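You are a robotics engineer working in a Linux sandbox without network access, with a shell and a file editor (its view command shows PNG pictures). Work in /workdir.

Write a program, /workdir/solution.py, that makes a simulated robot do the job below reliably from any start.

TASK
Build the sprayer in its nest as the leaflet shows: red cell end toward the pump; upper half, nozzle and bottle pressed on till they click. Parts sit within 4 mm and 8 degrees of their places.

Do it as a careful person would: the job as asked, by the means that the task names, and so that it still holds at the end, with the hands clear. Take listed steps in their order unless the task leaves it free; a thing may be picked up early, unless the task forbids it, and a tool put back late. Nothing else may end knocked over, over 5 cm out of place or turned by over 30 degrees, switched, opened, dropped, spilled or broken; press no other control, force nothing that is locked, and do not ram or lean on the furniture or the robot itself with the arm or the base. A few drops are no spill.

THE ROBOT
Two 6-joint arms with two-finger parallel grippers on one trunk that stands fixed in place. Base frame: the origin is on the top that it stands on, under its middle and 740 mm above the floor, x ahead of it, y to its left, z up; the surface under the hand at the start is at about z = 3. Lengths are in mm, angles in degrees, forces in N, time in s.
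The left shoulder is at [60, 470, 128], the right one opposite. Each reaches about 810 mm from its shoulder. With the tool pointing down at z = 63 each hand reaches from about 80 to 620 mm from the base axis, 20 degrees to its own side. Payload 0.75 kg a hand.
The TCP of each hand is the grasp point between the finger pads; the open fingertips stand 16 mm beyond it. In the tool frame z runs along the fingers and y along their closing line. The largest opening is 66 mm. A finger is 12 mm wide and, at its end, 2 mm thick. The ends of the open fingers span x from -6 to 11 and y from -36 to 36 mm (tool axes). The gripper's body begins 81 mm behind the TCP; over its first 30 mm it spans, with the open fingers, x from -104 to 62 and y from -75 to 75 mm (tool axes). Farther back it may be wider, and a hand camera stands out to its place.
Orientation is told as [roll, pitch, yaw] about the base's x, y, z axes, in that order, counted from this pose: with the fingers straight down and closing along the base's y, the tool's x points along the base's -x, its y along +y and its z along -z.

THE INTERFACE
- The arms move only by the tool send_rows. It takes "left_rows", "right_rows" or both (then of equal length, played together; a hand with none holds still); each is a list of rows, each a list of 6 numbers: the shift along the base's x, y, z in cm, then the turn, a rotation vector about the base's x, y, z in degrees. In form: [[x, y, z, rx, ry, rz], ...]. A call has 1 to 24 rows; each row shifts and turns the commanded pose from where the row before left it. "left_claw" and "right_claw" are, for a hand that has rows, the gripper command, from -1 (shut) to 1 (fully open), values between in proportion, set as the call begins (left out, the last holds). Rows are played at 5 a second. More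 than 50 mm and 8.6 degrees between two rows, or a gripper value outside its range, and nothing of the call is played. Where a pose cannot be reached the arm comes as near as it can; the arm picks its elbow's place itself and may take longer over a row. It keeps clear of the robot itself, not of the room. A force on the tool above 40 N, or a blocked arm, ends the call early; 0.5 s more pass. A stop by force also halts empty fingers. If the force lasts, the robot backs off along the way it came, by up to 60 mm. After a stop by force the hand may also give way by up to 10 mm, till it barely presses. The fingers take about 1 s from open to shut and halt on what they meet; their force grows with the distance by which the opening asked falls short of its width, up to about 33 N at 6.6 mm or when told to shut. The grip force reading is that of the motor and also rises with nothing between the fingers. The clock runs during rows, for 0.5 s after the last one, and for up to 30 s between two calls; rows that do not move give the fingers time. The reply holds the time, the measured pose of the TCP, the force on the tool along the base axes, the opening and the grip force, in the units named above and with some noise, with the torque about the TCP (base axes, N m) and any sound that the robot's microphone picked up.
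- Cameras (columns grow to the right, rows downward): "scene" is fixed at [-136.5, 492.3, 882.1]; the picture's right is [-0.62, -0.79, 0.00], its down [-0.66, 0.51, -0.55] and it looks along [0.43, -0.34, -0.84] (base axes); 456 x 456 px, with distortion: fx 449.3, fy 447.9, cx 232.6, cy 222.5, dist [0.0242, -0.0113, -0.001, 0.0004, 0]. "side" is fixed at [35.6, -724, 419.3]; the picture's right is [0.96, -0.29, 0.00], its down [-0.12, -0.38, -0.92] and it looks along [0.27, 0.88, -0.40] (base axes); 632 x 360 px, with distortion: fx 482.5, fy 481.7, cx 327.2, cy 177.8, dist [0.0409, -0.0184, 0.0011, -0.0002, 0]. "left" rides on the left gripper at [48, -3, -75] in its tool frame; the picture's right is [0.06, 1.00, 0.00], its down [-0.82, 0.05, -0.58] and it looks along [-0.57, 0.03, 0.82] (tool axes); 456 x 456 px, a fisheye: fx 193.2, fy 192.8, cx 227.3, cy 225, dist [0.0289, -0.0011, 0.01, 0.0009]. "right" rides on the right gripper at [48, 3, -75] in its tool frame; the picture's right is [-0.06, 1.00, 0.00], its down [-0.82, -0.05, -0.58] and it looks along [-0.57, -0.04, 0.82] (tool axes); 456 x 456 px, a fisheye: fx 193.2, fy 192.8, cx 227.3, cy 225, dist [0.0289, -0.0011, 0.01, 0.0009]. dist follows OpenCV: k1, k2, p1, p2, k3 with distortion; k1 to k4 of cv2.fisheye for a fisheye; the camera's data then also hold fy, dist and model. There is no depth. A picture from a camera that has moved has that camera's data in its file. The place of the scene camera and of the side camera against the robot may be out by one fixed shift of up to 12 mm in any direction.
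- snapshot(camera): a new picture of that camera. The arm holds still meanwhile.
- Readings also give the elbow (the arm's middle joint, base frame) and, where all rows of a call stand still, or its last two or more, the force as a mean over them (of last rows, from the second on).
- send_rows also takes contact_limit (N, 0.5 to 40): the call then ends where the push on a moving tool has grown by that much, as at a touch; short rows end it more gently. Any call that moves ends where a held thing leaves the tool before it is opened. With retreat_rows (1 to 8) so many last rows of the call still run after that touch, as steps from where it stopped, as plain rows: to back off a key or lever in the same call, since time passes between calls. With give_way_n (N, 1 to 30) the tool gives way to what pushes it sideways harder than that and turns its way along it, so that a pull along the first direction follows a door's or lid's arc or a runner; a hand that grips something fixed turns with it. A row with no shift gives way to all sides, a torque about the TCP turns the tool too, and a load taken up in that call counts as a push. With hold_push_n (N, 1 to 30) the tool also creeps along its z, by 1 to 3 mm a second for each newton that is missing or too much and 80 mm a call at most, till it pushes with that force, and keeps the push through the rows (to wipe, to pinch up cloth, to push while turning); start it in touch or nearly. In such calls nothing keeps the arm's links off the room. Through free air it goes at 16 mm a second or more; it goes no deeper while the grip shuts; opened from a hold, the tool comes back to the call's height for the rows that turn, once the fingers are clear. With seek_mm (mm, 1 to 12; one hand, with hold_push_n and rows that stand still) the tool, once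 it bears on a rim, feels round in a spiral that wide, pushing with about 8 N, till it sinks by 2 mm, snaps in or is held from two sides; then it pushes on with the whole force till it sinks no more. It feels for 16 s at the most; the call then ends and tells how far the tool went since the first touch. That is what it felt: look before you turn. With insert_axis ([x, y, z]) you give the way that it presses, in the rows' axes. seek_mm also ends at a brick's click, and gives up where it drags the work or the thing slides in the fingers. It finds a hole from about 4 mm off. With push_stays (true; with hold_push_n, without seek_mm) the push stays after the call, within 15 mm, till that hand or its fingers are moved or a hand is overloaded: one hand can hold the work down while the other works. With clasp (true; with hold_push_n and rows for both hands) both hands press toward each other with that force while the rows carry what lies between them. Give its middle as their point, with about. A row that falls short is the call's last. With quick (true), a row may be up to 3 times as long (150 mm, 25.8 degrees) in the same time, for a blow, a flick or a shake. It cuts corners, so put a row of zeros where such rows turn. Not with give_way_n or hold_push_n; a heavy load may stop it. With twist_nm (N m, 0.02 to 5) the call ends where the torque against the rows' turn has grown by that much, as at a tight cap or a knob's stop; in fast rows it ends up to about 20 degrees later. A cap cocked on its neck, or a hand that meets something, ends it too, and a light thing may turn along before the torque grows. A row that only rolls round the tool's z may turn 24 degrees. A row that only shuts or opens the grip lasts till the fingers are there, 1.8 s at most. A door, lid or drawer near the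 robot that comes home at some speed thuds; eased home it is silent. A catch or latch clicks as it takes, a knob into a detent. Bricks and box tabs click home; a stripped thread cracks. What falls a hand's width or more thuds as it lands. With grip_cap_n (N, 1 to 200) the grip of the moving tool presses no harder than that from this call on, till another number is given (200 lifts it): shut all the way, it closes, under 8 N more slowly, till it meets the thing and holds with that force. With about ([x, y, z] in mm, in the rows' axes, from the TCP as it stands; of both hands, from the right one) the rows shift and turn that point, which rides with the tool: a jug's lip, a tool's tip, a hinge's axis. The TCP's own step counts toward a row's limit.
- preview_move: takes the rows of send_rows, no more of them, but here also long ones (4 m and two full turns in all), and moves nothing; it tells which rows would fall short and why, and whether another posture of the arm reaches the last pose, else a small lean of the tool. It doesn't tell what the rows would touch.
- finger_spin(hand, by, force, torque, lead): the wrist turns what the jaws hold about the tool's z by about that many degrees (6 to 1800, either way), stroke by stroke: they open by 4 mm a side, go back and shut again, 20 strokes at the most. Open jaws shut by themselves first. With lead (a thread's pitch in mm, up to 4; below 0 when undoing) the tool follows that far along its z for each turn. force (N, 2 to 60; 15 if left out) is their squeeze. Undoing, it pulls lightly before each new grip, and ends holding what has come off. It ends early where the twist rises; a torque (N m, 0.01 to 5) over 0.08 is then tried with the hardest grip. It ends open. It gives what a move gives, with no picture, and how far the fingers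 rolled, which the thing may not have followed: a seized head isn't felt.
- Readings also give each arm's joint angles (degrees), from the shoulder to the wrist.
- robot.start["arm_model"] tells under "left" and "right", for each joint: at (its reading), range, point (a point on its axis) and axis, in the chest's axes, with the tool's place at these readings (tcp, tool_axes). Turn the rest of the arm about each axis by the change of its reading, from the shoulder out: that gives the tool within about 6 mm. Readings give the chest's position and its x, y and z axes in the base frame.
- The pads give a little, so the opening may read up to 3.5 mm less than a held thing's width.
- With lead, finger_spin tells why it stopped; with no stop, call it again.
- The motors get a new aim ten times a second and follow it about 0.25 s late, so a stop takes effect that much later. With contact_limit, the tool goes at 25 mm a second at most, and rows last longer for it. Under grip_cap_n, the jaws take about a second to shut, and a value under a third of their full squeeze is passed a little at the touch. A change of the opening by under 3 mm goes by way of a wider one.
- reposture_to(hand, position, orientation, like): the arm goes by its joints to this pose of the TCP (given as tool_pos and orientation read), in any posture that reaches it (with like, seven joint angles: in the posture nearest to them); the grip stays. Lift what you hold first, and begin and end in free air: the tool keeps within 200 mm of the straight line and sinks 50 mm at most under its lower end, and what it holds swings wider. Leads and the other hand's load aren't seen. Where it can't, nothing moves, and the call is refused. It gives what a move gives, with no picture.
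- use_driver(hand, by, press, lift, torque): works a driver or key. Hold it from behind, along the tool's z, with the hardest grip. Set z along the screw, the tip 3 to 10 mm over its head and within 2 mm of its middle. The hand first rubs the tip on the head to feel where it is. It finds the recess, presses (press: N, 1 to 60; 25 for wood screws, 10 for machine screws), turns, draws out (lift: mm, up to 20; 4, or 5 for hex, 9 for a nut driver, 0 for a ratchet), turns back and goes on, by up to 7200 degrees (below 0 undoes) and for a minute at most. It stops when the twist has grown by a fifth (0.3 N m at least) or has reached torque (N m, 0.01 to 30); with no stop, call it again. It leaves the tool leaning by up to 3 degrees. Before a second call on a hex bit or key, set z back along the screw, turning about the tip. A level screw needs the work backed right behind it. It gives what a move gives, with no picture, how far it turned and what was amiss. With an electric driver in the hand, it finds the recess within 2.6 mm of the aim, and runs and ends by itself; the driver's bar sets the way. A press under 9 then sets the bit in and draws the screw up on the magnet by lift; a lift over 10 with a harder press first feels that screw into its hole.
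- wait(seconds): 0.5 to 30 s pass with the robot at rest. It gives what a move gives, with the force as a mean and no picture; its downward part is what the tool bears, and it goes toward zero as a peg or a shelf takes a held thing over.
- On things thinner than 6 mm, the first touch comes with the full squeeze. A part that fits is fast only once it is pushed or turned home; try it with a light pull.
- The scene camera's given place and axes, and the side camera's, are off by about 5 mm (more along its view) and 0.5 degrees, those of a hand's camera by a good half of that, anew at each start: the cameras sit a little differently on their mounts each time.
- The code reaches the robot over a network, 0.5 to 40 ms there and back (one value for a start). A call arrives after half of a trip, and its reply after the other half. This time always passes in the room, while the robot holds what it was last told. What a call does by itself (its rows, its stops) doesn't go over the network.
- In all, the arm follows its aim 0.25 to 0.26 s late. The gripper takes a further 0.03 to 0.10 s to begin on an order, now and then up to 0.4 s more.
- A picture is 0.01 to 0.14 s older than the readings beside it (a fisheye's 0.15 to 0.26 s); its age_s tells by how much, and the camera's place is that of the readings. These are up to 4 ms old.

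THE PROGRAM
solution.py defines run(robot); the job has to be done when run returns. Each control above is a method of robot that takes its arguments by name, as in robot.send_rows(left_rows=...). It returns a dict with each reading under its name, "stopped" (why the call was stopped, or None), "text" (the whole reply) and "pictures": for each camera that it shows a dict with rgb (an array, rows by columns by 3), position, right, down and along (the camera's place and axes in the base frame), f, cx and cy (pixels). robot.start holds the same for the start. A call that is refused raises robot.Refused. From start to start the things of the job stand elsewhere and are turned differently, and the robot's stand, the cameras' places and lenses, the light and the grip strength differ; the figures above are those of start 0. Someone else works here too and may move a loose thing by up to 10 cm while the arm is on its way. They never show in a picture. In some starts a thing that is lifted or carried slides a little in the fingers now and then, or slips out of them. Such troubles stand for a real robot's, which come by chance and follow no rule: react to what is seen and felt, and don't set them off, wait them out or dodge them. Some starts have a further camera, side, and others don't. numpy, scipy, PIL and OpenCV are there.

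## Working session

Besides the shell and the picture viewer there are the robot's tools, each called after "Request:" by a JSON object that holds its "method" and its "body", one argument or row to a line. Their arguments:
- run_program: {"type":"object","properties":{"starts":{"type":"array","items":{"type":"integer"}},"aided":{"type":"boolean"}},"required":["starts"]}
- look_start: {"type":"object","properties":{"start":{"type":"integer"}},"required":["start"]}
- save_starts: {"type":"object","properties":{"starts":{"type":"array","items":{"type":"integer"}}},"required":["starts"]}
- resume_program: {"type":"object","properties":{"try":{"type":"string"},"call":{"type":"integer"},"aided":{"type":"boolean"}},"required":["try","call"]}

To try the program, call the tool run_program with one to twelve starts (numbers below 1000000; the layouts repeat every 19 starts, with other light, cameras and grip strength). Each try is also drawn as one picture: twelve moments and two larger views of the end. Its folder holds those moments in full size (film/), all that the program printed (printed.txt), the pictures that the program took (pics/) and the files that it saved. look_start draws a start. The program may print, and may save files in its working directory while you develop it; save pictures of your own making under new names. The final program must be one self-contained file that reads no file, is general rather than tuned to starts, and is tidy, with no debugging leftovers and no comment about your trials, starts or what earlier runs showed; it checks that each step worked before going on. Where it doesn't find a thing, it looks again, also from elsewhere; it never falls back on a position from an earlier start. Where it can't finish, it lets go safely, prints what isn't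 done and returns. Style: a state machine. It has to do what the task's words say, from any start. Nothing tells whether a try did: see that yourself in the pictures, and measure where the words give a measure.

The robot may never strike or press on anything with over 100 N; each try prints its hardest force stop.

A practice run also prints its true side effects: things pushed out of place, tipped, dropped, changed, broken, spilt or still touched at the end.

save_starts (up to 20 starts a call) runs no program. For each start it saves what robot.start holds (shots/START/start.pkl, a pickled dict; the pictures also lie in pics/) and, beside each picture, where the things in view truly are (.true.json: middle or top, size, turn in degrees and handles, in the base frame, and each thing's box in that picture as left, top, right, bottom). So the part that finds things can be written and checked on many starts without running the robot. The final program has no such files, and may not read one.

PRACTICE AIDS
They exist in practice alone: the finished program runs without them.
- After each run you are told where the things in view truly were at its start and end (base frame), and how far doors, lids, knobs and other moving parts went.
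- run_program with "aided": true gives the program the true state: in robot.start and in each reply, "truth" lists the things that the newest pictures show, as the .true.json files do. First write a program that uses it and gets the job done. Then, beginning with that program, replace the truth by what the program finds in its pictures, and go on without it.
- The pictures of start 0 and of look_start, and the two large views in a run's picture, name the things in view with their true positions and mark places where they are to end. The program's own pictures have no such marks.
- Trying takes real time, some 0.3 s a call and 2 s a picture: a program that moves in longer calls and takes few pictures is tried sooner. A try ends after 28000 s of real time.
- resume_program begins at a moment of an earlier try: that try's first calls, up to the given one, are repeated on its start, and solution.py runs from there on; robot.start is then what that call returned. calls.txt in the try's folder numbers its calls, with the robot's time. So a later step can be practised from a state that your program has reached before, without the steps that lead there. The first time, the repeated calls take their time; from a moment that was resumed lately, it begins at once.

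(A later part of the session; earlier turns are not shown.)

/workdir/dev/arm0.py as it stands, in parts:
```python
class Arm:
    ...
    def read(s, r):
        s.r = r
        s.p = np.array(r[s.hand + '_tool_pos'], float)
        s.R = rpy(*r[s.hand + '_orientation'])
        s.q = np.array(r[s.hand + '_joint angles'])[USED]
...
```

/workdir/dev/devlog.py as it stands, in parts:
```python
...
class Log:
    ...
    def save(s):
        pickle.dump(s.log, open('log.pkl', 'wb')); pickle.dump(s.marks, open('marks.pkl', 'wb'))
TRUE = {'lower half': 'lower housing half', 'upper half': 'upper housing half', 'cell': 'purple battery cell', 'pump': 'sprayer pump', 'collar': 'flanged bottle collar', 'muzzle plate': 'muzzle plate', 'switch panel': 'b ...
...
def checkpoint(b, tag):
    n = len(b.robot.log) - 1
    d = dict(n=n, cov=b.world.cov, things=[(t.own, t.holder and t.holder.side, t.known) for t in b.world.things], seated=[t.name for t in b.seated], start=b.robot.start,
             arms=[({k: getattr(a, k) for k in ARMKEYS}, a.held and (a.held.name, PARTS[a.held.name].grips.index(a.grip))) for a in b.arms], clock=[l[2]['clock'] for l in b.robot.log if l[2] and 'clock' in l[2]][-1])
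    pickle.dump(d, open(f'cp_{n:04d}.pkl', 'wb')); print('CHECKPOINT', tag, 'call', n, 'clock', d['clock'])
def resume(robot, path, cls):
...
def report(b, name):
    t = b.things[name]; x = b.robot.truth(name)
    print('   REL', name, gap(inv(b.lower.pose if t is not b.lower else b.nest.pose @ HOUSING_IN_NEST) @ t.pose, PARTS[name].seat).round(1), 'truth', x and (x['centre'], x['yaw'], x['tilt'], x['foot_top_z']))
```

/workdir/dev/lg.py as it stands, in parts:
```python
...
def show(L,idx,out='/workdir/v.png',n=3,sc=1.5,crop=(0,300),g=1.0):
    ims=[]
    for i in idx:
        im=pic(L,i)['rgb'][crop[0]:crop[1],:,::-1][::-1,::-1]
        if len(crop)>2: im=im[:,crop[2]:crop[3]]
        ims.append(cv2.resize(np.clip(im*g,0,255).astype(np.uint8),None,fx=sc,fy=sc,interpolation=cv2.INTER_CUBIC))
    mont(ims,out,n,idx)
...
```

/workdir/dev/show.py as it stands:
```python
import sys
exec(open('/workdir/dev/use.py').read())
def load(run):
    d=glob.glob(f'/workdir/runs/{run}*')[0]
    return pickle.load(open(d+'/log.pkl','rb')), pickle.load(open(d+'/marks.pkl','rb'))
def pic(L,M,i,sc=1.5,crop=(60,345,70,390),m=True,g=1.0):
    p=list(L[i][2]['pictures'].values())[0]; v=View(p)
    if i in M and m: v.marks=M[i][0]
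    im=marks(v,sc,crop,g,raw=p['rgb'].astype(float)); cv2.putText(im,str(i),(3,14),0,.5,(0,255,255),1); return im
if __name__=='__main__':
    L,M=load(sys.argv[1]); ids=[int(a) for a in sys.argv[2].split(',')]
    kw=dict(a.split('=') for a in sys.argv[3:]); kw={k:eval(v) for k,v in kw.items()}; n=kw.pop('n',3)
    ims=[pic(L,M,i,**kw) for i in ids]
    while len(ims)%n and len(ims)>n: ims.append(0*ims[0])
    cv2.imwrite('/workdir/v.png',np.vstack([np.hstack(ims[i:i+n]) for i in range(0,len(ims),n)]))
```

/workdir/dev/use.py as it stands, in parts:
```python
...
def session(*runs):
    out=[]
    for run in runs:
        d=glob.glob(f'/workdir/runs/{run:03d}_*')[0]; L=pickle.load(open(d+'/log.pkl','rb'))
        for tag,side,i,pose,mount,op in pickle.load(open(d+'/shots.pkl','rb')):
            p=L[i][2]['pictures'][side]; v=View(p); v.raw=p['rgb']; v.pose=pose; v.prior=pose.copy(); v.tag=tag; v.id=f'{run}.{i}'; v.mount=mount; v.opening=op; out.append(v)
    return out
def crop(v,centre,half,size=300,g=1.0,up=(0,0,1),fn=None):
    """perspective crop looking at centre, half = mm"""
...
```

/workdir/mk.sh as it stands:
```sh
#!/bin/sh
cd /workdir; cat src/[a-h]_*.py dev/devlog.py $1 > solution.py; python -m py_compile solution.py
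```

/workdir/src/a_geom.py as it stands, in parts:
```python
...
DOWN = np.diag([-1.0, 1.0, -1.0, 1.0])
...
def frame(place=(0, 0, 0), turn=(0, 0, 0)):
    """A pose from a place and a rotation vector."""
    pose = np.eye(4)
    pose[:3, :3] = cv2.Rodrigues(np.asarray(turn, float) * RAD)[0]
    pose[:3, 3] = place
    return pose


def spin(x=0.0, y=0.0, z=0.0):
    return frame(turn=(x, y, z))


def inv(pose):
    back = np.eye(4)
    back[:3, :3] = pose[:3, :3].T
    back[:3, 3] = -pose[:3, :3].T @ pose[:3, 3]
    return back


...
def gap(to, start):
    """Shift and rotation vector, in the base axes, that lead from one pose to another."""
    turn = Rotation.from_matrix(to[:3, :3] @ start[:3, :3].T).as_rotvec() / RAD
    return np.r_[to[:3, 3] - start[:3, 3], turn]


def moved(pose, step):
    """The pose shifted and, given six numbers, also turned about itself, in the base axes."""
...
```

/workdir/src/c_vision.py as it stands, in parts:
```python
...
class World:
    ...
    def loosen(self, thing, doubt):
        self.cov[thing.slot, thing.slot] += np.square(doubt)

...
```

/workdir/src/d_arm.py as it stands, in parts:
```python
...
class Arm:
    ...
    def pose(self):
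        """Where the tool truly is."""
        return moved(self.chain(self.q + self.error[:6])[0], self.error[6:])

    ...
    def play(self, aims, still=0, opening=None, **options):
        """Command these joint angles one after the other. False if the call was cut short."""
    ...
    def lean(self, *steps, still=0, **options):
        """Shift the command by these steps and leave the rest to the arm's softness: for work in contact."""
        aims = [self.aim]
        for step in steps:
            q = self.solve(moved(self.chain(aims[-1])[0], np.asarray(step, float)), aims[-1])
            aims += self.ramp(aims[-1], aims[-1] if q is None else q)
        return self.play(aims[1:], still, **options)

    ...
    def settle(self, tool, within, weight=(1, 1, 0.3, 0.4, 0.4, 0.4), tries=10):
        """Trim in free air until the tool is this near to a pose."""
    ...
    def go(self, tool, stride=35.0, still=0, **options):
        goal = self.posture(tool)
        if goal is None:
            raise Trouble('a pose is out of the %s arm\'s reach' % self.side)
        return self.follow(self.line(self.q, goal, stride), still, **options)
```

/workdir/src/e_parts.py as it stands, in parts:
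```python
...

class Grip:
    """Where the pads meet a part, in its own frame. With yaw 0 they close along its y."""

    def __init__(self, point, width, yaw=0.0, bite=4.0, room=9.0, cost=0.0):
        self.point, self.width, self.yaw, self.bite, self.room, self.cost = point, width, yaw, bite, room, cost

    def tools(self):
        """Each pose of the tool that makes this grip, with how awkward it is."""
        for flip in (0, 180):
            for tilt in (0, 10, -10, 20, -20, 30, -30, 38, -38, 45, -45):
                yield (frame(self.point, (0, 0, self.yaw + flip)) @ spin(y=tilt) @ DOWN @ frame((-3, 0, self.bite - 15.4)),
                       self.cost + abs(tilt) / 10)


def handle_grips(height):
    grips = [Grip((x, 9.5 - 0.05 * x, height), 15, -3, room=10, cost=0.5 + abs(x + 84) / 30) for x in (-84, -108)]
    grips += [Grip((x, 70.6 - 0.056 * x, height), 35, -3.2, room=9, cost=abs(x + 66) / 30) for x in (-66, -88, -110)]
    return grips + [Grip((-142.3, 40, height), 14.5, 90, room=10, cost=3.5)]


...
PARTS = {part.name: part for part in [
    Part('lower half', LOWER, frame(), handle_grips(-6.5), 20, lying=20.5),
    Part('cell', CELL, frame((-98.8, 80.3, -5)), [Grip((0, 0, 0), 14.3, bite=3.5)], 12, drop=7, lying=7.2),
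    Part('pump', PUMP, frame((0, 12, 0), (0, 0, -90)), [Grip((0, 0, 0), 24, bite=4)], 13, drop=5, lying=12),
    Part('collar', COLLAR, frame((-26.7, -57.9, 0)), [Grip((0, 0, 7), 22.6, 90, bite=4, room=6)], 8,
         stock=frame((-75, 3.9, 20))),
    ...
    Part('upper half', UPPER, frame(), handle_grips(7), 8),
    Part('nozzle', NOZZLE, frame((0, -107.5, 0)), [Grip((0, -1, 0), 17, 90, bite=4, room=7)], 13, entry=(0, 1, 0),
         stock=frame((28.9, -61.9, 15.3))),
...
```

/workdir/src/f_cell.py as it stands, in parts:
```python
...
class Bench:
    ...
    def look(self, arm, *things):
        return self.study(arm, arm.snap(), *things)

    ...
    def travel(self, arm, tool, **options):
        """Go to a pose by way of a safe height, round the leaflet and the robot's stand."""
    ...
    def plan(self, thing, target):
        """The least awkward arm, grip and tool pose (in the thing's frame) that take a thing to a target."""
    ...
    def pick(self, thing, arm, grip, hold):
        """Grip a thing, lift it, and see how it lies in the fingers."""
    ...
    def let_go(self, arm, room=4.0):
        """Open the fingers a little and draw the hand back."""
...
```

```bash
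cd /workdir; cat > dev/tr.py <<'EOF'
def tr(robot, names=('lower half', 'upper half', 'muzzle plate', 'nozzle')):
    T = robot.snapshot(camera='scene')['truth'] + robot.snapshot(camera='right')['truth']; T = {t['name']: t for t in T}
    return ' | '.join('%s %s %s %s %s' % (n[:6], T[TRUE[n]]['centre'], T[TRUE[n]]['yaw'], T[TRUE[n]]['tilt'], T[TRUE[n]]['foot_top_z']) for n in names if TRUE[n] in T).replace('.0', '')
EOF
cat dev/tr.py >> dev/devlog.py
cat > exp10.py <<'EOF'
def run(robot):
    robot = Log(robot)
    try:
        b = resume(robot, '/workdir/runs/018_start1/cp_0316.pkl', Bench); w = b.world; up = b.things['upper half']; arm = b.arms[1]
        arm.go(arm.pose(), learn=0, still=1); print(arm.reply.get('heard'))
        b.let_go(arm); print([l[2].get('heard') for l in robot.log[-4:] if l[2]], tr(robot)); checkpoint(b, 'released')
        for pt in [(0, -70, 18.9), (0, 10, 18.9)]:
            tool = lambda up: moved(b.lower.pose @ frame(pt) @ DOWN @ frame((-3, 0, -15.4)), (0, 0, up))
            b.travel(arm, tool(20), opening=0); arm.play([], 4); b.look(arm, up)
            arm.go(tool(4), 5, still=2); print(gap(tool(0), arm.pose()), arm.force)
            for i in range(8):
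                ok = arm.lean((0, 0, -3), still=2); print('press', gap(tool(0), arm.pose()), arm.force, arm.reply.get('heard'))
                if not ok or arm.force[2] > 25: break
            arm.go(tool(20), 5, still=2, learn=0); print(tr(robot))
    finally:
        robot.save()
EOF
./mk.sh exp10.py
```

```text
(no output)
```

Request:
{"method": "resume_program", "body": {
  "try": "018_start1",
  "call": 316,
  "aided": true
}}

```text
start 1: the program ran to its end; ended at 421 s after 34 calls; force stops 0; side effects: none; picture: runs/019_start1/film.png
truly, at the start (base frame, mm): lower housing half middle [142.0, 186.0, 8.0], turned -64.0 degrees; sprayer pump middle [96.0, -175.0, 12.0], turned 114.0 degrees; purple battery cell middle [303.0, -473.0, 7.0], turned -128.0 degrees; flanged bottle collar middle [230.0, -261.0, 20.0], turned -90.0 degrees; black-keyed switch panel middle [395.0, -224.0, 23.0], turned 0.0 degrees; muzzle plate middle [395.0, -301.0, 23.0], turned 0.0 degrees; upper housing half middle [470.0, 399.0, 10.0], turned 76.0 degrees; spray nozzle middle [334.0, -327.0, 15.0], turned 0.0 degrees; sprayer bottle middle [239.0, -322.0, 24.0], turned -90.0 degrees; sprayer leaflet middle [560.0, -90.0, 133.0], turned -92.0 degrees
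truly, at the end (base frame, mm): lower housing half middle [283.0, -18.0, 18.0], turned -89.0 degrees; flanged bottle collar middle [317.0, -76.0, 28.0], turned -89.0 degrees; black-keyed switch panel middle [341.0, 77.0, 28.0], turned 1.0 degrees; muzzle plate middle [345.0, -116.0, 28.0], turned 1.0 degrees; upper housing half middle [284.0, -18.0, 38.0], turned -89.0 degrees; spray nozzle middle [345.0, -127.0, 27.0], turned -1.0 degrees; sprayer bottle middle [239.0, -322.0, 24.0], turned -90.0 degrees; sprayer leaflet middle [560.0, -90.0, 133.0], turned -92.0 degrees
None
[None, None, None, None] lower  [284, -18, 18] -89 0 [8, 28] | upper  [284, -17, 38] -89 0 [28, 48] | muzzle [345, -115, 28] 1 90 [10, 45] | nozzle [345, -126, 27] 0 93 [18, 37]
CHECKPOINT released call 322 clock 387.9
   look 325 r nest 1.00/31 lower half 0.82/55 upper half 0.28/47
[-1.37 -0.17 -4.28  0.03  0.56  0.16] [0.1 1.  2.7]
press [-1.37  0.33 -1.37  0.03  0.56  0.06] [-0.2 -1.2  6.6] snap
press [-1.37  0.43 -1.37  0.03  0.56  0.06] [-1.8 -2.4 10.3] None
press [-1.38  0.43 -1.27 -0.07  0.56  0.06] [-2.  -2.3 14.1] None
press [-1.38  0.33 -1.27 -0.17  0.66  0.06] [-2.3 -3.1 17.9] None
press [-1.38  0.33 -1.27 -0.37  0.76 -0.04] [-5.4 -5.4 19.7] None
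press [-1.39  0.33 -1.26 -0.47  0.86 -0.04] [-5.8 -9.4 25.8] None
lower  [284, -18, 18] -89 0 [8, 28] | upper  [284, -18, 38] -89 0 [28, 48] | muzzle [345, -116, 28] 1 91 [10, 45] | nozzle [345, -126, 27] -1 95 [17, 37]
   look 338 r nest 0.79/29 lower half 0.55/82 upper half 0.28/99
[-0.68  0.36 -3.34 -0.1   0.09  0.34] [-0.5  0.5  2.3]
press [-0.98  0.26 -0.53 -0.2   0.19  0.34] [1.3 1.  8. ] None
press [-0.99  0.26 -0.54 -0.3   0.19  0.34] [ 2.4  3.2 11.2] None
press [-0.99  0.26 -0.43 -0.4   0.29  0.34] [ 0.3  2.1 13.8] None
press [-0.89  0.36 -0.43 -0.6   0.39  0.34] [ 0.5  0.1 15.4] None
press [-0.9   0.35 -0.43 -0.8   0.49  0.24] [-6.4 -8.  16.9] None
press [-0.9   0.25 -0.43 -0.8   0.49  0.24] [ -6.8 -11.1  18.9] None
press [-1.    0.25 -0.43 -0.8   0.49  0.24] [-4.9 -7.2 24.3] None
press [-1.    0.25 -0.43 -0.8   0.49  0.24] [-4.2 -6.8 27.3] None
lower  [283, -18, 18] -89 0 [8, 28] | upper  [284, -18, 38] -89 0 [28, 48] | muzzle [345, -116, 28] 1 91 [10, 45] | nozzle [345, -127, 27] -1 95 [17, 37]
```

```bash
cd /workdir; cat runs/019_start1/printed.txt | cut -c1-260 | head -4
cat > exp11.py <<'EOF'
def run(robot):
    robot = Log(robot)
    try:
        b = resume(robot, '/workdir/runs/017_start1/cp_0332.pkl', Bench); w = b.world; up = b.things['upper half']; arm = b.arms[1]
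        name = 'bottle'; t = b.things[name]; part = PARTS[name]; N = ('lower half', 'upper half', 'collar', 'bottle')
        goal = lambda back=0, z=0: moved(b.lower.pose @ frame(-part.entry * back) @ part.seat, (0, 0, z))
        tool = lambda back=0, z=0: goal(back, z) @ inv(t.own)
        for back in (19, 15, 11, 7, 3):
            arm.go(tool(back), 5, still=1, learn=0.3); print(back, gap(tool(0), arm.pose()), arm.force, arm.reply.get('heard'))
        for i in range(9):
            arm.lean(part.entry * 2, still=3); print('press', gap(tool(0), arm.pose()), arm.reply['right_mean force'], arm.reply.get('heard'), tr(robot, N))
        for i in range(14):
            arm.lean(part.entry * -4, still=3); print('pull', gap(tool(0), arm.pose()), arm.reply['right_mean force'], arm.reply.get('heard'), tr(robot, N))
    finally:
        robot.save()
EOF
./mk.sh exp11.py
```

```text
None
[None, None, None, None] lower  [284, -18, 18] -89 0 [8, 28] | upper  [284, -17, 38] -89 0 [28, 48] | muzzle [345, -115, 28] 1 90 [10, 45] | nozzle [345, -126, 27] 0 93 [18, 37]
CHECKPOINT released call 322 clock 387.9
   look 325 r nest 1.00/31 lower half 0.82/55 upper half 0.28/47
```

Request:
{"method": "resume_program", "body": {
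  "try": "017_start1",
  "call": 332,
  "aided": true
}}

```text
start 1: the program ran to its end; ended at 450 s after 74 calls; force stops 0; side effects: sg bottle is still touched; picture: runs/020_start1/film.png
truly, at the start (base frame, mm): lower housing half middle [142.0, 186.0, 8.0], turned -64.0 degrees; sprayer pump middle [96.0, -175.0, 12.0], turned 114.0 degrees; purple battery cell middle [303.0, -473.0, 7.0], turned -128.0 degrees; flanged bottle collar middle [230.0, -261.0, 20.0], turned -90.0 degrees; black-keyed switch panel middle [395.0, -224.0, 23.0], turned 0.0 degrees; muzzle plate middle [395.0, -301.0, 23.0], turned 0.0 degrees; upper housing half middle [470.0, 399.0, 10.0], turned 76.0 degrees; spray nozzle middle [334.0, -327.0, 15.0], turned 0.0 degrees; sprayer bottle middle [239.0, -322.0, 24.0], turned -90.0 degrees; sprayer leaflet middle [560.0, -90.0, 133.0], turned -92.0 degrees
truly, at the end (base frame, mm): lower housing half middle [282.0, -21.0, 18.0], turned -90.0 degrees; flanged bottle collar middle [315.0, -79.0, 28.0], turned -89.0 degrees; black-keyed switch panel middle [342.0, 73.0, 28.0], turned 0.0 degrees; muzzle plate middle [342.0, -120.0, 28.0], turned 0.0 degrees; upper housing half middle [283.0, -21.0, 38.0], turned -90.0 degrees; spray nozzle middle [342.0, -131.0, 27.0], turned 0.0 degrees; sprayer bottle middle [240.0, -80.0, 26.0], turned -90.0 degrees; sprayer leaflet middle [560.0, -90.0, 133.0], turned -92.0 degrees
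ar [318, -75, 28] -89 91 [12, 43] | bottle [272, -75, 27] -89 91 [7, 46]
pull [-1.41 -2.52  0.25 -0.15 -0.    0.23] [2.78, 5.5, 4.9] None lower  [284, -18, 18] -89 0 [8, 28] | upper  [284, -18, 38] -89 0 [28, 48] | collar [317, -75, 28] -90 91 [12, 43] | bottle [272, -76, 27] -90 91 [7, 46]
pull [-1.21 -2.22  0.35 -0.25  0.2   0.33] [4.24, 7.29, 4.66] None lower  [283, -18, 18] -89 0 [8, 28] | upper  [284, -18, 38] -89 0 [28, 48] | collar [317, -76, 28] -90 91 [12, 43] | bottle [271, -76, 27] -90 91 [7, 46]
pull [ 0.69 -0.22  0.36 -0.04  0.2   0.73] [4.78, 6.43, 3.34] None lower  [282, -20, 18] -90 0 [8, 28] | upper  [283, -20, 38] -90 0 [28, 48] | collar [315, -78, 28] -90 91 [12, 43] | bottle [269, -78, 27] -90 91 [7, 46]
pull [ 0.78  0.09  0.27 -0.24  0.5   0.73] [6.57, 7.37, 3.45] None lower  [282, -20, 18] -90 0 [8, 28] | upper  [283, -20, 38] -90 0 [28, 48] | collar [315, -78, 28] -90 91 [12, 43] | bottle [269, -78, 27] -90 91 [7, 46]
pull [ 1.28  0.89  0.27 -0.34  0.8   0.83] [8.99, 9.01, 2.67] None lower  [282, -21, 18] -90 0 [8, 28] | upper  [282, -21, 38] -90 0 [28, 48] | collar [315, -79, 28] -90 91 [12, 43] | bottle [269, -79, 27] -90 91 [7, 46]
pull [ 8.88  0.58  0.67 -0.03  0.6   0.93] [5.53, 5.38, 3.58] pop lower  [282, -21, 18] -90 0 [8, 28] | upper  [283, -21, 38] -90 0 [28, 48] | collar [315, -79, 28] -90 90 [12, 43] | bottle [261, -79, 26] -90 91 [7, 45]
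pull [14.08  1.17  0.97  0.07  0.5   0.64] [5.44, 6.02, 3.04] None lower  [282, -21, 18] -90 0 [8, 28] | upper  [283, -21, 38] -90 0 [28, 48] | collar [315, -79, 28] -90 90 [12, 43] | bottle [256, -79, 26] -90 90 [7, 45]
pull [18.78  1.57  1.17  0.08  0.5   0.64] [4.77, 5.88, 4.13] None lower  [282, -21, 18] -90 0 [8, 28] | upper  [283, -21, 38] -90 0 [28, 48] | collar [315, -79, 28] -90 90 [12, 43] | bottle [252, -80, 26] -90 90 [7, 45]
pull [23.49  2.66  1.27  0.28  0.4   0.74] [4.39, 5.96, 3.74] None lower  [282, -21, 18] -90 0 [8, 28] | upper  [283, -21, 38] -90 0 [28, 48] | collar [315, -79, 28] -89 90 [12, 43] | bottle [247, -81, 26] -90 90 [7, 45]
pull [27.08  2.26  1.37  0.28  0.4   0.74] [4.6, 5.74, 3.38] None lower  [282, -21, 18] -90 0 [8, 28] | upper  [283, -21, 38] -90 0 [28, 48] | collar [315, -79, 28] -89 90 [12, 43] | bottle [243, -81, 26] -90 90 [7, 45]
pull [30.58  1.85  1.48  0.29  0.4   0.74] [4.67, 5.68, 3.32] None lower  [282, -21, 18] -90 0 [8, 28] | upper  [283, -21, 38] -90 0 [28, 48] | collar [315, -79, 28] -89 90 [12, 43] | bottle [240, -80, 26] -90 90 [7, 45]
```

```bash
cd /workdir; cat runs/020_start1/printed.txt | cut -c1-260 | head -18
```

```text
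19 [21.01 -0.79  0.87 -0.01 -0.08  0.04] [-2.2 -5.6  1.3] None
15 [16.91 -0.26  0.88  0.08 -0.08 -0.17] [-2.9 -4.4  0.5] None
11 [13.01 -1.14 -0.61  0.07 -0.09 -0.37] [-3.  -5.   0.4] None
7 [ 8.1  -1.7  -0.19 -0.04  0.01 -0.27] [-3.6 -4.3  1.1] None
3 [ 4.2  -1.18 -0.08 -0.14  0.   -0.57] [-3.9 -5.2  1.3] None
press [ 2.7  -1.07 -0.08 -0.15 -0.   -0.67] [-3.76, -4.24, 0.9] None lower  [284, -18, 18] -89 0 [8, 28] | upper  [284, -18, 38] -89 0 [28, 48] | collar [318, -75, 28] -89 90 [12, 43] | bottle [268, -77, 27] -89 90 [9, 46]
press [-0.4  -0.85 -0.27 -0.15 -0.   -0.67] [-3.66, -4.43, 1.16] None lower  [284, -18, 18] -89 0 [8, 28] | upper  [284, -18, 38] -89 0 [28, 48] | collar [318, -75, 28] -89 90 [12, 43] | bottle [270, -77, 27] -89 90 [9, 46]
press [-0.8  -1.05 -0.07 -0.15 -0.   -0.67] [-4.18, -4.62, 1.16] None lower  [284, -18, 18] -89 0 [8, 28] | upper  [284, -18, 38] -89 0 [28, 48] | collar [318, -75, 28] -89 90 [12, 43] | bottle [271, -77, 27] -89 90 [8, 46]
press [-1.8  -1.74 -0.77  0.05 -0.1  -0.48] [-5.35, -5.33, 1.73] snap lower  [284, -18, 18] -89 0 [8, 28] | upper  [284, -18, 38] -89 0 [28, 48] | collar [318, -75, 28] -89 90 [12, 43] | bottle [272, -76, 28] -89 90 [9, 46]
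press [-1.9  -1.94 -0.67  0.15 -0.2  -0.48] [-6.23, -6.9, 2.42] None lower  [284, -18, 18] -89 0 [8, 28] | upper  [284, -18, 38] -89 0 [28, 48] | collar [318, -75, 27] -89 90 [12, 43] | bottle [272, -76, 28] -89 90 [9, 46]
press [-2.   -2.04 -0.67  0.15 -0.3  -0.38] [-7.38, -7.07, 2.99] None lower  [284, -18, 18] -89 0 [8, 28] | upper  [284, -18, 38] -89 0 [28, 48] | collar [318, -75, 27] -89 90 [12, 43] | bottle [272, -76, 28] -89 90 [9, 46]
press [-2.   -2.24 -0.57  0.15 -0.4  -0.38] [-7.86, -7.57, 3.26] None lower  [284, -18, 18] -89 0 [8, 28] | upper  [284, -18, 38] -89 0 [28, 48] | collar [318, -75, 27] -89 90 [12, 43] | bottle [272, -76, 27] -89 90 [9, 46]
press [-1.99 -2.44  0.02  0.35 -0.6  -0.28] [-9.39, -7.71, 3.18] None lower  [284, -18, 18] -89 0 [8, 28] | upper  [284, -18, 38] -89 0 [28, 48] | collar [318, -75, 27] -89 90 [12, 43] | bottle [272, -76, 27] -89 90 [9, 46]
press [-1.99 -2.64  0.13  0.35 -0.6  -0.28] [-10.65, -8.26, 3.32] None lower  [284, -18, 18] -89 0 [8, 28] | upper  [284, -18, 38] -89 0 [28, 48] | collar [318, -75, 28] -89 90 [12, 43] | bottle [272, -75, 27] -89 90 [8, 46]
pull [-1.99 -2.74  0.13  0.35 -0.6  -0.28] [-6.64, -3.14, 4.67] None lower  [284, -18, 18] -89 0 [8, 28] | upper  [284, -18, 38] -89 0 [28, 48] | collar [318, -75, 28] -89 90 [12, 43] | bottle [272, -75, 27] -89 90 [8, 46]
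pull [-1.7  -3.04  0.23  0.15 -0.5  -0.08] [-2.1, 2.86, 6.34] None lower  [284, -18, 18] -89 0 [8, 28] | upper  [284, -18, 38] -89 0 [28, 48] | collar [318, -75, 28] -89 91 [12, 43] | bottle [272, -75, 27] -89 91 [7, 46]
pull [-1.6  -2.93  0.23  0.05 -0.4   0.02] [0.64, 4.13, 6.79] None lower  [284, -18, 18] -89 0 [8, 28] | upper  [284, -18, 38] -89 0 [28, 48] | collar [318, -75, 28] -89 91 [12, 43] | bottle [272, -75, 27] -89 91 [7, 46]
pull [-1.41 -2.52  0.25 -0.15 -0.    0.23] [2.78, 5.5, 4.9] None lower  [284, -18, 18] -89 0 [8, 28] | upper  [284, -18, 38] -89 0 [28, 48] | collar [317, -75, 28] -90 91 [12, 43] | bottle [272, -76, 27] -90 91 [7, 46]
```

```bash
cd /workdir; python - <<'EOF'
import pickle
for r in ('014','015','016','017','018','019','020'):
    L=pickle.load(open(f'runs/{r}_start1/log.pkl','rb'))
    print(r,[(i,l[0],l[2].get('heard')) for i,l in enumerate(L) if l[2] and (l[2].get('heard') or 'heard' in l[2].get('text',''))])
L=pickle.load(open(f'runs/018_start1/log.pkl','rb'))
print(L[297][2].keys()); print(L[297][2]['text']); print(L[298][2]['truth'])
EOF
cat start0/pics/*.true.json 2>/dev/null | head -5; ls start0/pics shots/1/pics
```

```text
014 []
015 []
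016 [(239, 'send_rows', 'snap')]
017 [(302, 'send_rows', 'pop'), (303, 'send_rows', 'snap'), (342, 'send_rows', 'snap')]
018 [(314, 'send_rows', 'pop'), (323, 'send_rows', 'snap')]
019 [(327, 'send_rows', 'snap')]
020 [(347, 'send_rows', 'snap'), (389, 'send_rows', 'pop')]
dict_keys(['stopped', 'text', 'taken', 'truth', 'pictures'])
taken
[{'name': 'lower housing half', 'centre': [284.0, -18.0, 18.0], 'size': [200.0, 181.0, 20.0], 'yaw': -89.0, 'tilt': 0, 'foot_top_z': [8.0, 28.0]}, {'name': 'flanged bottle collar', 'centre': [317.0, -75.0, 28.0], 'size': [27.0, 27.0, 22.0], 'yaw': -89.0, 'tilt': 90, 'foot_top_z': [11.0, 44.0]}, {'name': 'black-keyed switch panel', 'centre': [342.0, 77.0, 28.0], 'size': [55.0, 33.0, 8.0], 'yaw': 1.0, 'tilt': 90, 'foot_top_z': [11.0, 45.0]}, {'name': 'muzzle plate', 'centre': [345.0, -115.0, 28.0], 'size': [55.0, 33.0, 14.0], 'yaw': 1.0, 'tilt': 90, 'foot_top_z': [11.0, 45.0]}, {'name': 'upper housing half', 'centre': [284.0, -18.0, 38.0], 'size': [200.0, 181.0, 20.0], 'yaw': -89.0, 'tilt': 0, 'foot_top_z': [28.0, 48.0]}, {'name': 'spray nozzle', 'centre': [345.0, -131.0, 27.0], 'size': [18.0, 18.0, 20.0], 'yaw': -1.0, 'tilt': 92, 'foot_top_z': [18.0, 37.0]}, {'name': 'sprayer bottle', 'centre': [239.0, -322.0, 24.0], 'size': [36.0, 36.0, 109.0], 'yaw': -90.0, 'tilt': 90, 'foot_top_z': [6.0, 43.0]}, {'name': 'sprayer leaflet', 'centre': [560.0, -90.0, 133.0], 'size': [420.0, 193.0, 265.0], 'yaw': -92.0, 'tilt': 0, 'foot_top_z': [0.0, 265.0]}]
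shots/1/pics:
000_left.json
000_left.png
000_left.true.json
000_right.json
000_right.png
000_right.true.json
000_scene.json
000_scene.png
000_scene.true.json
000_side.json
000_side.png
000_side.true.json

start0/pics:
000_left.json
000_left.png
000_right.json
000_right.png
000_scene.json
000_scene.png
000_side.json
000_side.png
```

```bash
cd /workdir; sed -i 's/cp_0316/cp_0325/' exp10.py; python - <<'EOF'
s=open('/workdir/exp10.py').read()
s=s.replace("""    finally:""","""        checkpoint(b, 'pressed'); print([(i, l[2].get('heard')) for i, l in enumerate(robot.log) if l[2] and l[2].get('heard')])
    finally:""").replace("[(0, -70, 18.9), (0, 10, 18.9)]","[(0, -70, 18.9)]")
open('/workdir/exp10.py','w').write(s)
EOF
./mk.sh exp10.py
```

```text
(no output)
```

Request:
{"method": "resume_program", "body": {
  "try": "018_start1",
  "call": 325,
  "aided": true
}}

```text
start 1: the program ran to its end; ended at 407 s after 19 calls; force stops 0; side effects: none; picture: runs/021_start1/film.png
truly, at the start (base frame, mm): lower housing half middle [142.0, 186.0, 8.0], turned -64.0 degrees; sprayer pump middle [96.0, -175.0, 12.0], turned 114.0 degrees; purple battery cell middle [303.0, -473.0, 7.0], turned -128.0 degrees; flanged bottle collar middle [230.0, -261.0, 20.0], turned -90.0 degrees; black-keyed switch panel middle [395.0, -224.0, 23.0], turned 0.0 degrees; muzzle plate middle [395.0, -301.0, 23.0], turned 0.0 degrees; upper housing half middle [470.0, 399.0, 10.0], turned 76.0 degrees; spray nozzle middle [334.0, -327.0, 15.0], turned 0.0 degrees; sprayer bottle middle [239.0, -322.0, 24.0], turned -90.0 degrees; sprayer leaflet middle [560.0, -90.0, 133.0], turned -92.0 degrees
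truly, at the end (base frame, mm): lower housing half middle [284.0, -18.0, 18.0], turned -89.0 degrees; flanged bottle collar middle [317.0, -75.0, 28.0], turned -89.0 degrees; black-keyed switch panel middle [341.0, 77.0, 28.0], turned 1.0 degrees; muzzle plate middle [345.0, -116.0, 28.0], turned 1.0 degrees; upper housing half middle [284.0, -18.0, 38.0], turned -89.0 degrees; spray nozzle middle [345.0, -126.0, 27.0], turned 1.0 degrees; sprayer bottle middle [239.0, -322.0, 24.0], turned -90.0 degrees; sprayer leaflet middle [560.0, -90.0, 133.0], turned -92.0 degrees
None
[None, None, None, None] lower  [283, -18, 18] -89 0 [8, 28] | upper  [284, -18, 38] -89 0 [28, 48] | muzzle [345, -116, 28] 1 91 [10, 45] | nozzle [345, -126, 27] 1 94 [17, 37]
CHECKPOINT released call 331 clock 390.8
   look 334 r nest 0.79/33 lower half 0.67/49 upper half 0.62/105
[ 0.57 -0.03 -3.26 -0.03  0.46  0.23] [-0.4  0.4  2.7]
press [ 0.27 -0.33 -1.56 -0.13  0.46  0.22] [1.1 1.1 4.7] None
press [ 0.17 -0.33 -1.25 -0.23  0.56  0.12] [ 0.2  2.3 12.4] None
press [ 0.07 -0.43 -1.25 -0.43  0.67  0.02] [-1.6 -2.  17.1] None
press [ 0.07 -0.43 -1.25 -0.43  0.67  0.02] [-2.5 -3.6 17.4] None
press [ 0.06 -0.43 -1.25 -0.53  0.77 -0.08] [-4.  -4.5 20.5] None
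press [-0.04 -0.53 -1.14 -0.64  0.87 -0.18] [-5.7 -6.5 26.9] None
lower  [284, -18, 18] -89 0 [8, 28] | upper  [284, -18, 38] -89 0 [28, 48] | muzzle [345, -116, 28] 1 91 [10, 46] | nozzle [345, -126, 27] 1 94 [17, 37]
CHECKPOINT pressed call 344 clock 406.8
[]
```

```bash
cd /workdir; python - <<'EOF'
s=open('/workdir/src/e_parts.py').read()
a=s.index('class Grip'); b=s.index('def handle_grips')
s=s[:a]+'''class Grip:
    """Where the pads meet a part, in its own frame. With yaw 0 they close along its y; the hand may lean about that."""

    LEANS = (0, 10, -10, 20, -20, 30, -30, 38, -38, 45, -45)

    def __init__(self, point, width, yaw=0.0, bite=4.0, room=9.0, cost=0.0, leans=LEANS):
        self.point, self.width, self.yaw, self.bite, self.room = point, width, yaw, bite, room
        self.cost, self.leans = cost, leans

    def tools(self):
        """Each pose of the tool that makes this grip, with how awkward it is."""
        for flip in (0, 180):
            for lean in self.leans:
                yield (frame(self.point, (0, 0, self.yaw)) @ spin(y=lean) @ spin(z=flip) @ DOWN
                       @ frame((-3, 0, self.bite - 15.4)), self.cost + abs(lean) / 10)


'''+s[b:]
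s=s.replace("[Grip((0, -1, 0), 17, 90, bite=4, room=7)]","[Grip((0, -2, 0), 17, 90, bite=4, room=7, leans=(-28, -36))]")
open('/workdir/src/e_parts.py','w').write(s)
EOF
cat > exp12.py <<'EOF'
def run(robot):
    robot = Log(robot)
    try:
        b = resume(robot, '/workdir/runs/016_start1/cp_0267.pkl', Bench); w = b.world; up = b.things['upper half']
        w.loosen(b.lower, (1, 1, .1, .1, .1, .5))
        for name in ('nozzle',):
            t = b.things[name]; part = PARTS[name]
            goal = lambda back=0, z=0: moved(b.lower.pose @ frame(-part.entry * back) @ part.seat, (0, 0, z))
            arm, grip, hold = b.plan(t, goal()); print('==', name, arm.side, grip.point, hold[:3, :3].round(1).tolist())
            b.pick(t, arm, grip, hold); checkpoint(b, 'picked ' + name)
            tool = lambda back=0, z=0: goal(back, z) @ inv(t.own)
            b.travel(arm, tool(part.free, 30)); w.loosen(t, (.5,) * 6); b.look(arm, t, up)
            arm.go(tool(part.free, 8), 10, still=2); b.look(arm, t, up); report(b, name)
            arm.settle(tool(part.free, 8), 0.7)
            arm.go(tool(part.free, 0), 4, still=2, learn=.3); b.look(arm, t, up); arm.settle(tool(part.free), 0.6, (1, 1, 1, .4, .4, .4)); report(b, name); checkpoint(b, 'before ' + name)
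            for back in (9, 6, 3):
                arm.go(tool(back), 5, still=1, learn=0.3); print(back, gap(tool(0), arm.pose()), arm.force, arm.reply.get('heard'))
            for i in range(10):
                arm.lean(part.entry * 2, still=3); print('press', gap(tool(0), arm.pose()), arm.reply['right_mean force'], arm.reply.get('heard'), tr(robot))
            for i in range(10):
                arm.lean(part.entry * -4, still=3); print('pull', gap(tool(0), arm.pose()), arm.reply['right_mean force'], arm.reply.get('heard'), tr(robot))
    finally:
        robot.save()
EOF
./mk.sh exp12.py
```

```text
(no output)
```

Request:
{"method": "resume_program", "body": {
  "try": "016_start1",
  "call": 267,
  "aided": true
}}

```text
start 1: the program crashed; ended at 360 s after 14 calls; force stops 0; side effects: none; picture: runs/022_start1/film.png
truly, at the start (base frame, mm): lower housing half middle [142.0, 186.0, 8.0], turned -64.0 degrees; sprayer pump middle [96.0, -175.0, 12.0], turned 114.0 degrees; purple battery cell middle [303.0, -473.0, 7.0], turned -128.0 degrees; flanged bottle collar middle [230.0, -261.0, 20.0], turned -90.0 degrees; black-keyed switch panel middle [395.0, -224.0, 23.0], turned 0.0 degrees; muzzle plate middle [395.0, -301.0, 23.0], turned 0.0 degrees; upper housing half middle [470.0, 399.0, 10.0], turned 76.0 degrees; spray nozzle middle [334.0, -327.0, 15.0], turned 0.0 degrees; sprayer bottle middle [239.0, -322.0, 24.0], turned -90.0 degrees; sprayer leaflet middle [560.0, -90.0, 133.0], turned -92.0 degrees
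truly, at the end (base frame, mm): lower housing half middle [285.0, -21.0, 18.0], turned -90.0 degrees; flanged bottle collar middle [317.0, -79.0, 28.0], turned -90.0 degrees; black-keyed switch panel middle [345.0, 73.0, 28.0], turned 0.0 degrees; muzzle plate middle [344.0, -120.0, 28.0], turned 0.0 degrees; upper housing half middle [285.0, -21.0, 38.0], turned -90.0 degrees; spray nozzle middle [334.0, -327.0, 15.0], turned 0.0 degrees; sprayer bottle middle [239.0, -322.0, 24.0], turned -90.0 degrees; sprayer leaflet middle [560.0, -90.0, 133.0], turned -92.0 degrees
== nozzle right (0, -2, 0) [[-0.0, -1.0, 0.0], [-0.9, 0.0, 0.5], [-0.5, 0.0, -0.9]]
   look 270 r nest 0.44/36 tray 1.00/23 lower half 0.32/25 nozzle 0.97/60
   look 272 r nest 0.46/35 tray 1.00/22 lower half 0.25/16 nozzle 0.96/71
   settle 3 [ 0.6  0.2  0.7 -0.  -0.   0.1]
   settle 2 [-0.3  0.4  0.1 -0.3  0.5  0.2]
   gripped nozzle 21.1 [-0.8  0.9  0.2 -0.6  0.4 -0.1] 22.5
Traceback (most recent call last):
  File "solution.py", line 881, in run
    b.pick(t, arm, grip, hold); checkpoint(b, 'picked ' + name)
    ~~~~~~^^^^^^^^^^^^^^^^^^^^
  File "solution.py", line 797, in pick
    raise Trouble('the fingers did not close on the %s' % thing.name)
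<run_path>.Trouble: the fingers did not close on the nozzle
```

```bash
cd /workdir; cat runs/022_start1/printed.txt | cut -c1-260 | head -31
```

```text
== nozzle right (0, -2, 0) [[-0.0, -1.0, 0.0], [-0.9, 0.0, 0.5], [-0.5, 0.0, -0.9]]
   look 270 r nest 0.44/36 tray 1.00/23 lower half 0.32/25 nozzle 0.97/60
   look 272 r nest 0.46/35 tray 1.00/22 lower half 0.25/16 nozzle 0.96/71
   settle 3 [ 0.6  0.2  0.7 -0.  -0.   0.1]
   settle 2 [-0.3  0.4  0.1 -0.3  0.5  0.2]
   gripped nozzle 21.1 [-0.8  0.9  0.2 -0.6  0.4 -0.1] 22.5
Traceback (most recent call last):
  File "solution.py", line 881, in run
    b.pick(t, arm, grip, hold); checkpoint(b, 'picked ' + name)
    ~~~~~~^^^^^^^^^^^^^^^^^^^^
  File "solution.py", line 797, in pick
    raise Trouble('the fingers did not close on the %s' % thing.name)
<run_path>.Trouble: the fingers did not close on the nozzle
```

```bash
cd /workdir; cat > dev/t.py <<'EOF'
exec(open('/workdir/dev/show.py').read().split("if __name__")[0])
V=session(10,12)
print([(i,v.id,v.tag) for i,v in enumerate(V)][:80])
EOF
python dev/t.py; python dev/show.py 022 270,272 sc=2.5 crop="(130,290,140,320)" m=False g=1.5
```

```text
[(0, '10.3', 'nest'), (1, '10.7', 'nest'), (2, '10.11', 'nest'), (3, '10.16', 'nest'), (4, '10.20', 'nest'), (5, '10.84', 'panel'), (6, '10.88', 'panel'), (7, '10.90', 'panel'), (8, '10.92', 'panel'), (9, '10.96', 'panel'), (10, '10.102', 'panel'), (11, '10.106', 'muzzle'), (12, '10.111', 'muzzle'), (13, '10.113', 'muzzle'), (14, '10.115', 'muzzle'), (15, '10.119', 'muzzle'), (16, '10.125', 'muzzle'), (17, '10.129', 'nozzle'), (18, '10.131', 'nozzle'), (19, '10.136', 'nozzle'), (20, '10.140', 'nozzle'), (21, '10.142', 'nozzle'), (22, '10.146', 'nozzle'), (23, '10.152', 'nozzle'), (24, '10.156', 'bottle'), (25, '10.158', 'bottle'),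 (26, '10.163', 'bottle'), (27, '10.167', 'bottle'), (28, '10.169', 'bottle'), (29, '10.173', 'bottle'), (30, '10.178', 'bottle'), (31, '10.184', 'bottle'), (32, '10.188', 'collar'), (33, '10.190', 'collar'), (34, '12.3', 'nest'), (35, '12.7', 'nest'), (36, '12.11', 'collar'), (37, '12.13', 'collar'), (38, '12.17', 'collar'), (39, '12.19', 'collar'), (40, '12.21', 'collar'), (41, '12.25', 'collar'), (42, '12.31', 'collar'), (43, '12.35', 'pump'), (44, '12.37', 'cell'), (45, '12.39', 'cell'), (46, '12.43', 'cell'), (47, '12.48', 'cell'), (48, '12.50', 'cell'), (49, '12.54', 'cell'), (50, '12.60', 'cell'), (51, '12.63', 'nest'), (52, '12.67', 'nest'), (53, '12.71', 'lower'), (54, '12.73', 'lower'), (55, '12.77', 'lower'), (56, '12.81', 'lower'), (57, '12.86', 'lower'), (58, '12.92', 'lower'), (59, '12.97', 'lower'), (60, '12.99', 'lower'), (61, '12.103', 'lower'), (62, '12.105', 'lower'), (63, '12.111', 'lower'), (64, '12.117', 'lower'), (65, '12.122', 'lower'), (66, '12.124', 'lower'), (67, '12.128', 'lower'), (68, '12.130', 'lower'), (69, '12.135', 'lower'), (70, '12.141', 'lower'), (71, '12.146', 'lower'), (72, '12.148', 'lower'), (73, '12.152', 'lower'), (74, '12.154', 'lower'), (75, '12.159', 'lower'), (76, '12.165', 'lower'), (77, '12.170', 'lower'), (78, '12.172', 'lower'), (79, '12.177', 'lower')]
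```

View /workdir/v.png

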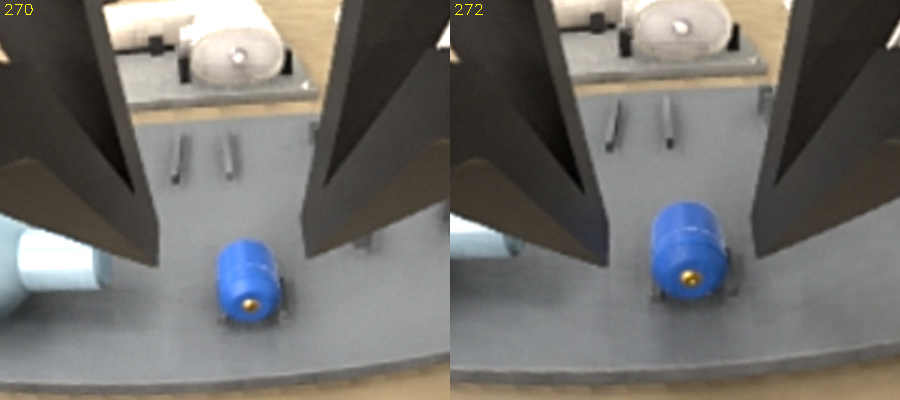

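```bash
cd /workdir; sed -i 's/bite=4, room=7, leans=(-28, -36))/bite=2, room=7, leans=(-23, -32))/' src/e_parts.py; ./mk.sh exp12.py
```

```text
(no output)
```

Request:
{"method": "resume_program", "body": {
  "try": "016_start1",
  "call": 267,
  "aided": true
}}

```text
start 1: the program crashed; ended at 358 s after 12 calls; force stops 0; side effects: none; picture: runs/023_start1/film.png
truly, at the start (base frame, mm): lower housing half middle [142.0, 186.0, 8.0], turned -64.0 degrees; sprayer pump middle [96.0, -175.0, 12.0], turned 114.0 degrees; purple battery cell middle [303.0, -473.0, 7.0], turned -128.0 degrees; flanged bottle collar middle [230.0, -261.0, 20.0], turned -90.0 degrees; black-keyed switch panel middle [395.0, -224.0, 23.0], turned 0.0 degrees; muzzle plate middle [395.0, -301.0, 23.0], turned 0.0 degrees; upper housing half middle [470.0, 399.0, 10.0], turned 76.0 degrees; spray nozzle middle [334.0, -327.0, 15.0], turned 0.0 degrees; sprayer bottle middle [239.0, -322.0, 24.0], turned -90.0 degrees; sprayer leaflet middle [560.0, -90.0, 133.0], turned -92.0 degrees
truly, at the end (base frame, mm): lower housing half middle [285.0, -21.0, 18.0], turned -90.0 degrees; flanged bottle collar middle [317.0, -79.0, 28.0], turned -90.0 degrees; black-keyed switch panel middle [345.0, 73.0, 28.0], turned 0.0 degrees; muzzle plate middle [344.0, -120.0, 28.0], turned 0.0 degrees; upper housing half middle [285.0, -21.0, 38.0], turned -90.0 degrees; spray nozzle middle [334.0, -327.0, 15.0], turned 0.0 degrees; sprayer bottle middle [239.0, -322.0, 24.0], turned -90.0 degrees; sprayer leaflet middle [560.0, -90.0, 133.0], turned -92.0 degrees
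== nozzle right (0, -2, 0) [[-0.0, -1.0, 0.0], [-0.9, 0.0, 0.4], [-0.4, 0.0, -0.9]]
   look 270 r nest 0.65/37 tray 0.96/24 lower half 0.14/22 nozzle 1.00/61
   look 272 r nest 0.95/38 tray 0.48/23 lower half 0.12/17 nozzle 0.96/73
   settle 2 [ 1.4 -0.1  0.5  0.1 -0.4 -0.2]
   settle 1 [ 0.5  0.4  0.5 -0.1  0.   0. ]
   gripped nozzle 20.4 [-1.   0.4 -0.9 -0.5 -0.  -0.1] 23.3
Traceback (most recent call last):
  File "solution.py", line 881, in run
    b.pick(t, arm, grip, hold); checkpoint(b, 'picked ' + name)
    ~~~~~~^^^^^^^^^^^^^^^^^^^^
  File "solution.py", line 797, in pick
    raise Trouble('the fingers did not close on the %s' % thing.name)
<run_path>.Trouble: the fingers did not close on the nozzle
```

```bash
cd /workdir; cat runs/023_start1/printed.txt | cut -c1-260 | head -31
```

```text
== nozzle right (0, -2, 0) [[-0.0, -1.0, 0.0], [-0.9, 0.0, 0.4], [-0.4, 0.0, -0.9]]
   look 270 r nest 0.65/37 tray 0.96/24 lower half 0.14/22 nozzle 1.00/61
   look 272 r nest 0.95/38 tray 0.48/23 lower half 0.12/17 nozzle 0.96/73
   settle 2 [ 1.4 -0.1  0.5  0.1 -0.4 -0.2]
   settle 1 [ 0.5  0.4  0.5 -0.1  0.   0. ]
   gripped nozzle 20.4 [-1.   0.4 -0.9 -0.5 -0.  -0.1] 23.3
Traceback (most recent call last):
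  File "solution.py", line 881, in run
    b.pick(t, arm, grip, hold); checkpoint(b, 'picked ' + name)
    ~~~~~~^^^^^^^^^^^^^^^^^^^^
  File "solution.py", line 797, in pick
    raise Trouble('the fingers did not close on the %s' % thing.name)
<run_path>.Trouble: the fingers did not close on the nozzle
```

```bash
cd /workdir; cat > dev/t.py <<'EOF'
exec(open('/workdir/dev/show.py').read().split("if __name__")[0])
V=session(10)
c=np.array([305.2+28.9,-264.9-61.9,12])
ims=[]
for v in V[17:24]:
    def fn(v):
        P=[]
        for sx in (-1,1):
            for x in (8.6,10.7):
                for z in (6,10):
                    P+= [c*[1,1,0]+[sx*x,y,z] for y in np.arange(-8,8.1,1)]
        return np.array(P)
    ims.append(crop(v,c,22,330,g=1.6,fn=None)); print(v.pose[:3,3]-c)
ims.append(0*ims[0])
cv2.imwrite('/workdir/v.png',np.vstack([np.hstack(ims[:4]),np.hstack(ims[4:])]))
EOF
python dev/t.py
```

```text
[ 12.7    2.08 147.95]
[-65.22   3.19 119.89]
[-51.27 -57.4  107.36]
[ -3.47 -84.53 102.68]
[ -2.98 -29.85 129.13]
[ 53.55   1.1  120.74]
[-41.43  39.94 120.18]
```

View /workdir/v.png

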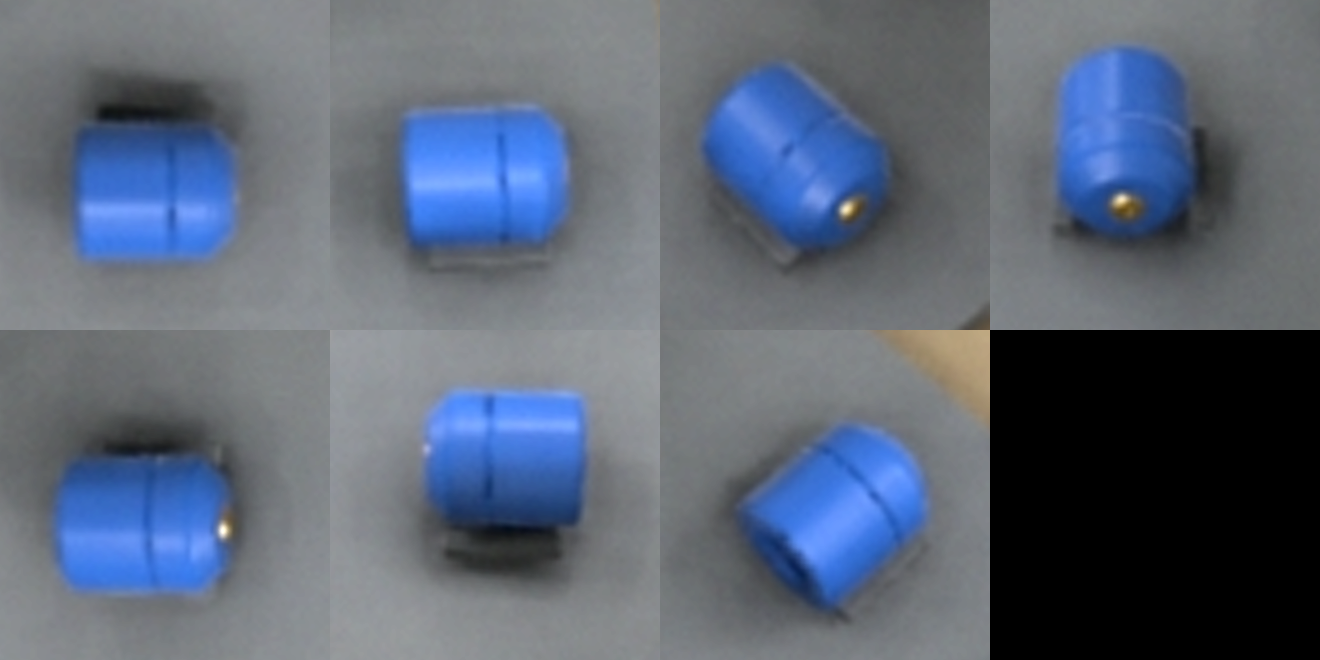

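```bash
cd /workdir; python - <<'EOF'
s=open('/workdir/src/e_parts.py').read()
s=s.replace("cost=0.0, leans=LEANS)","cost=0.0, leans=LEANS, flips=(0, 180))").replace("self.cost, self.leans = cost, leans","self.cost, self.leans, self.flips = cost, leans, flips").replace("for flip in (0, 180):","for flip in self.flips:")
s=s.replace("Grip((0, -2, 0), 17, 90, bite=2, room=7, leans=(-23, -32))","Grip((0, -1, 0), 18, 90, bite=1.2, room=7, leans=(-17,), flips=(180,))")
open('/workdir/src/e_parts.py','w').write(s)
EOF
./mk.sh exp12.py
```

```text
(no output)
```

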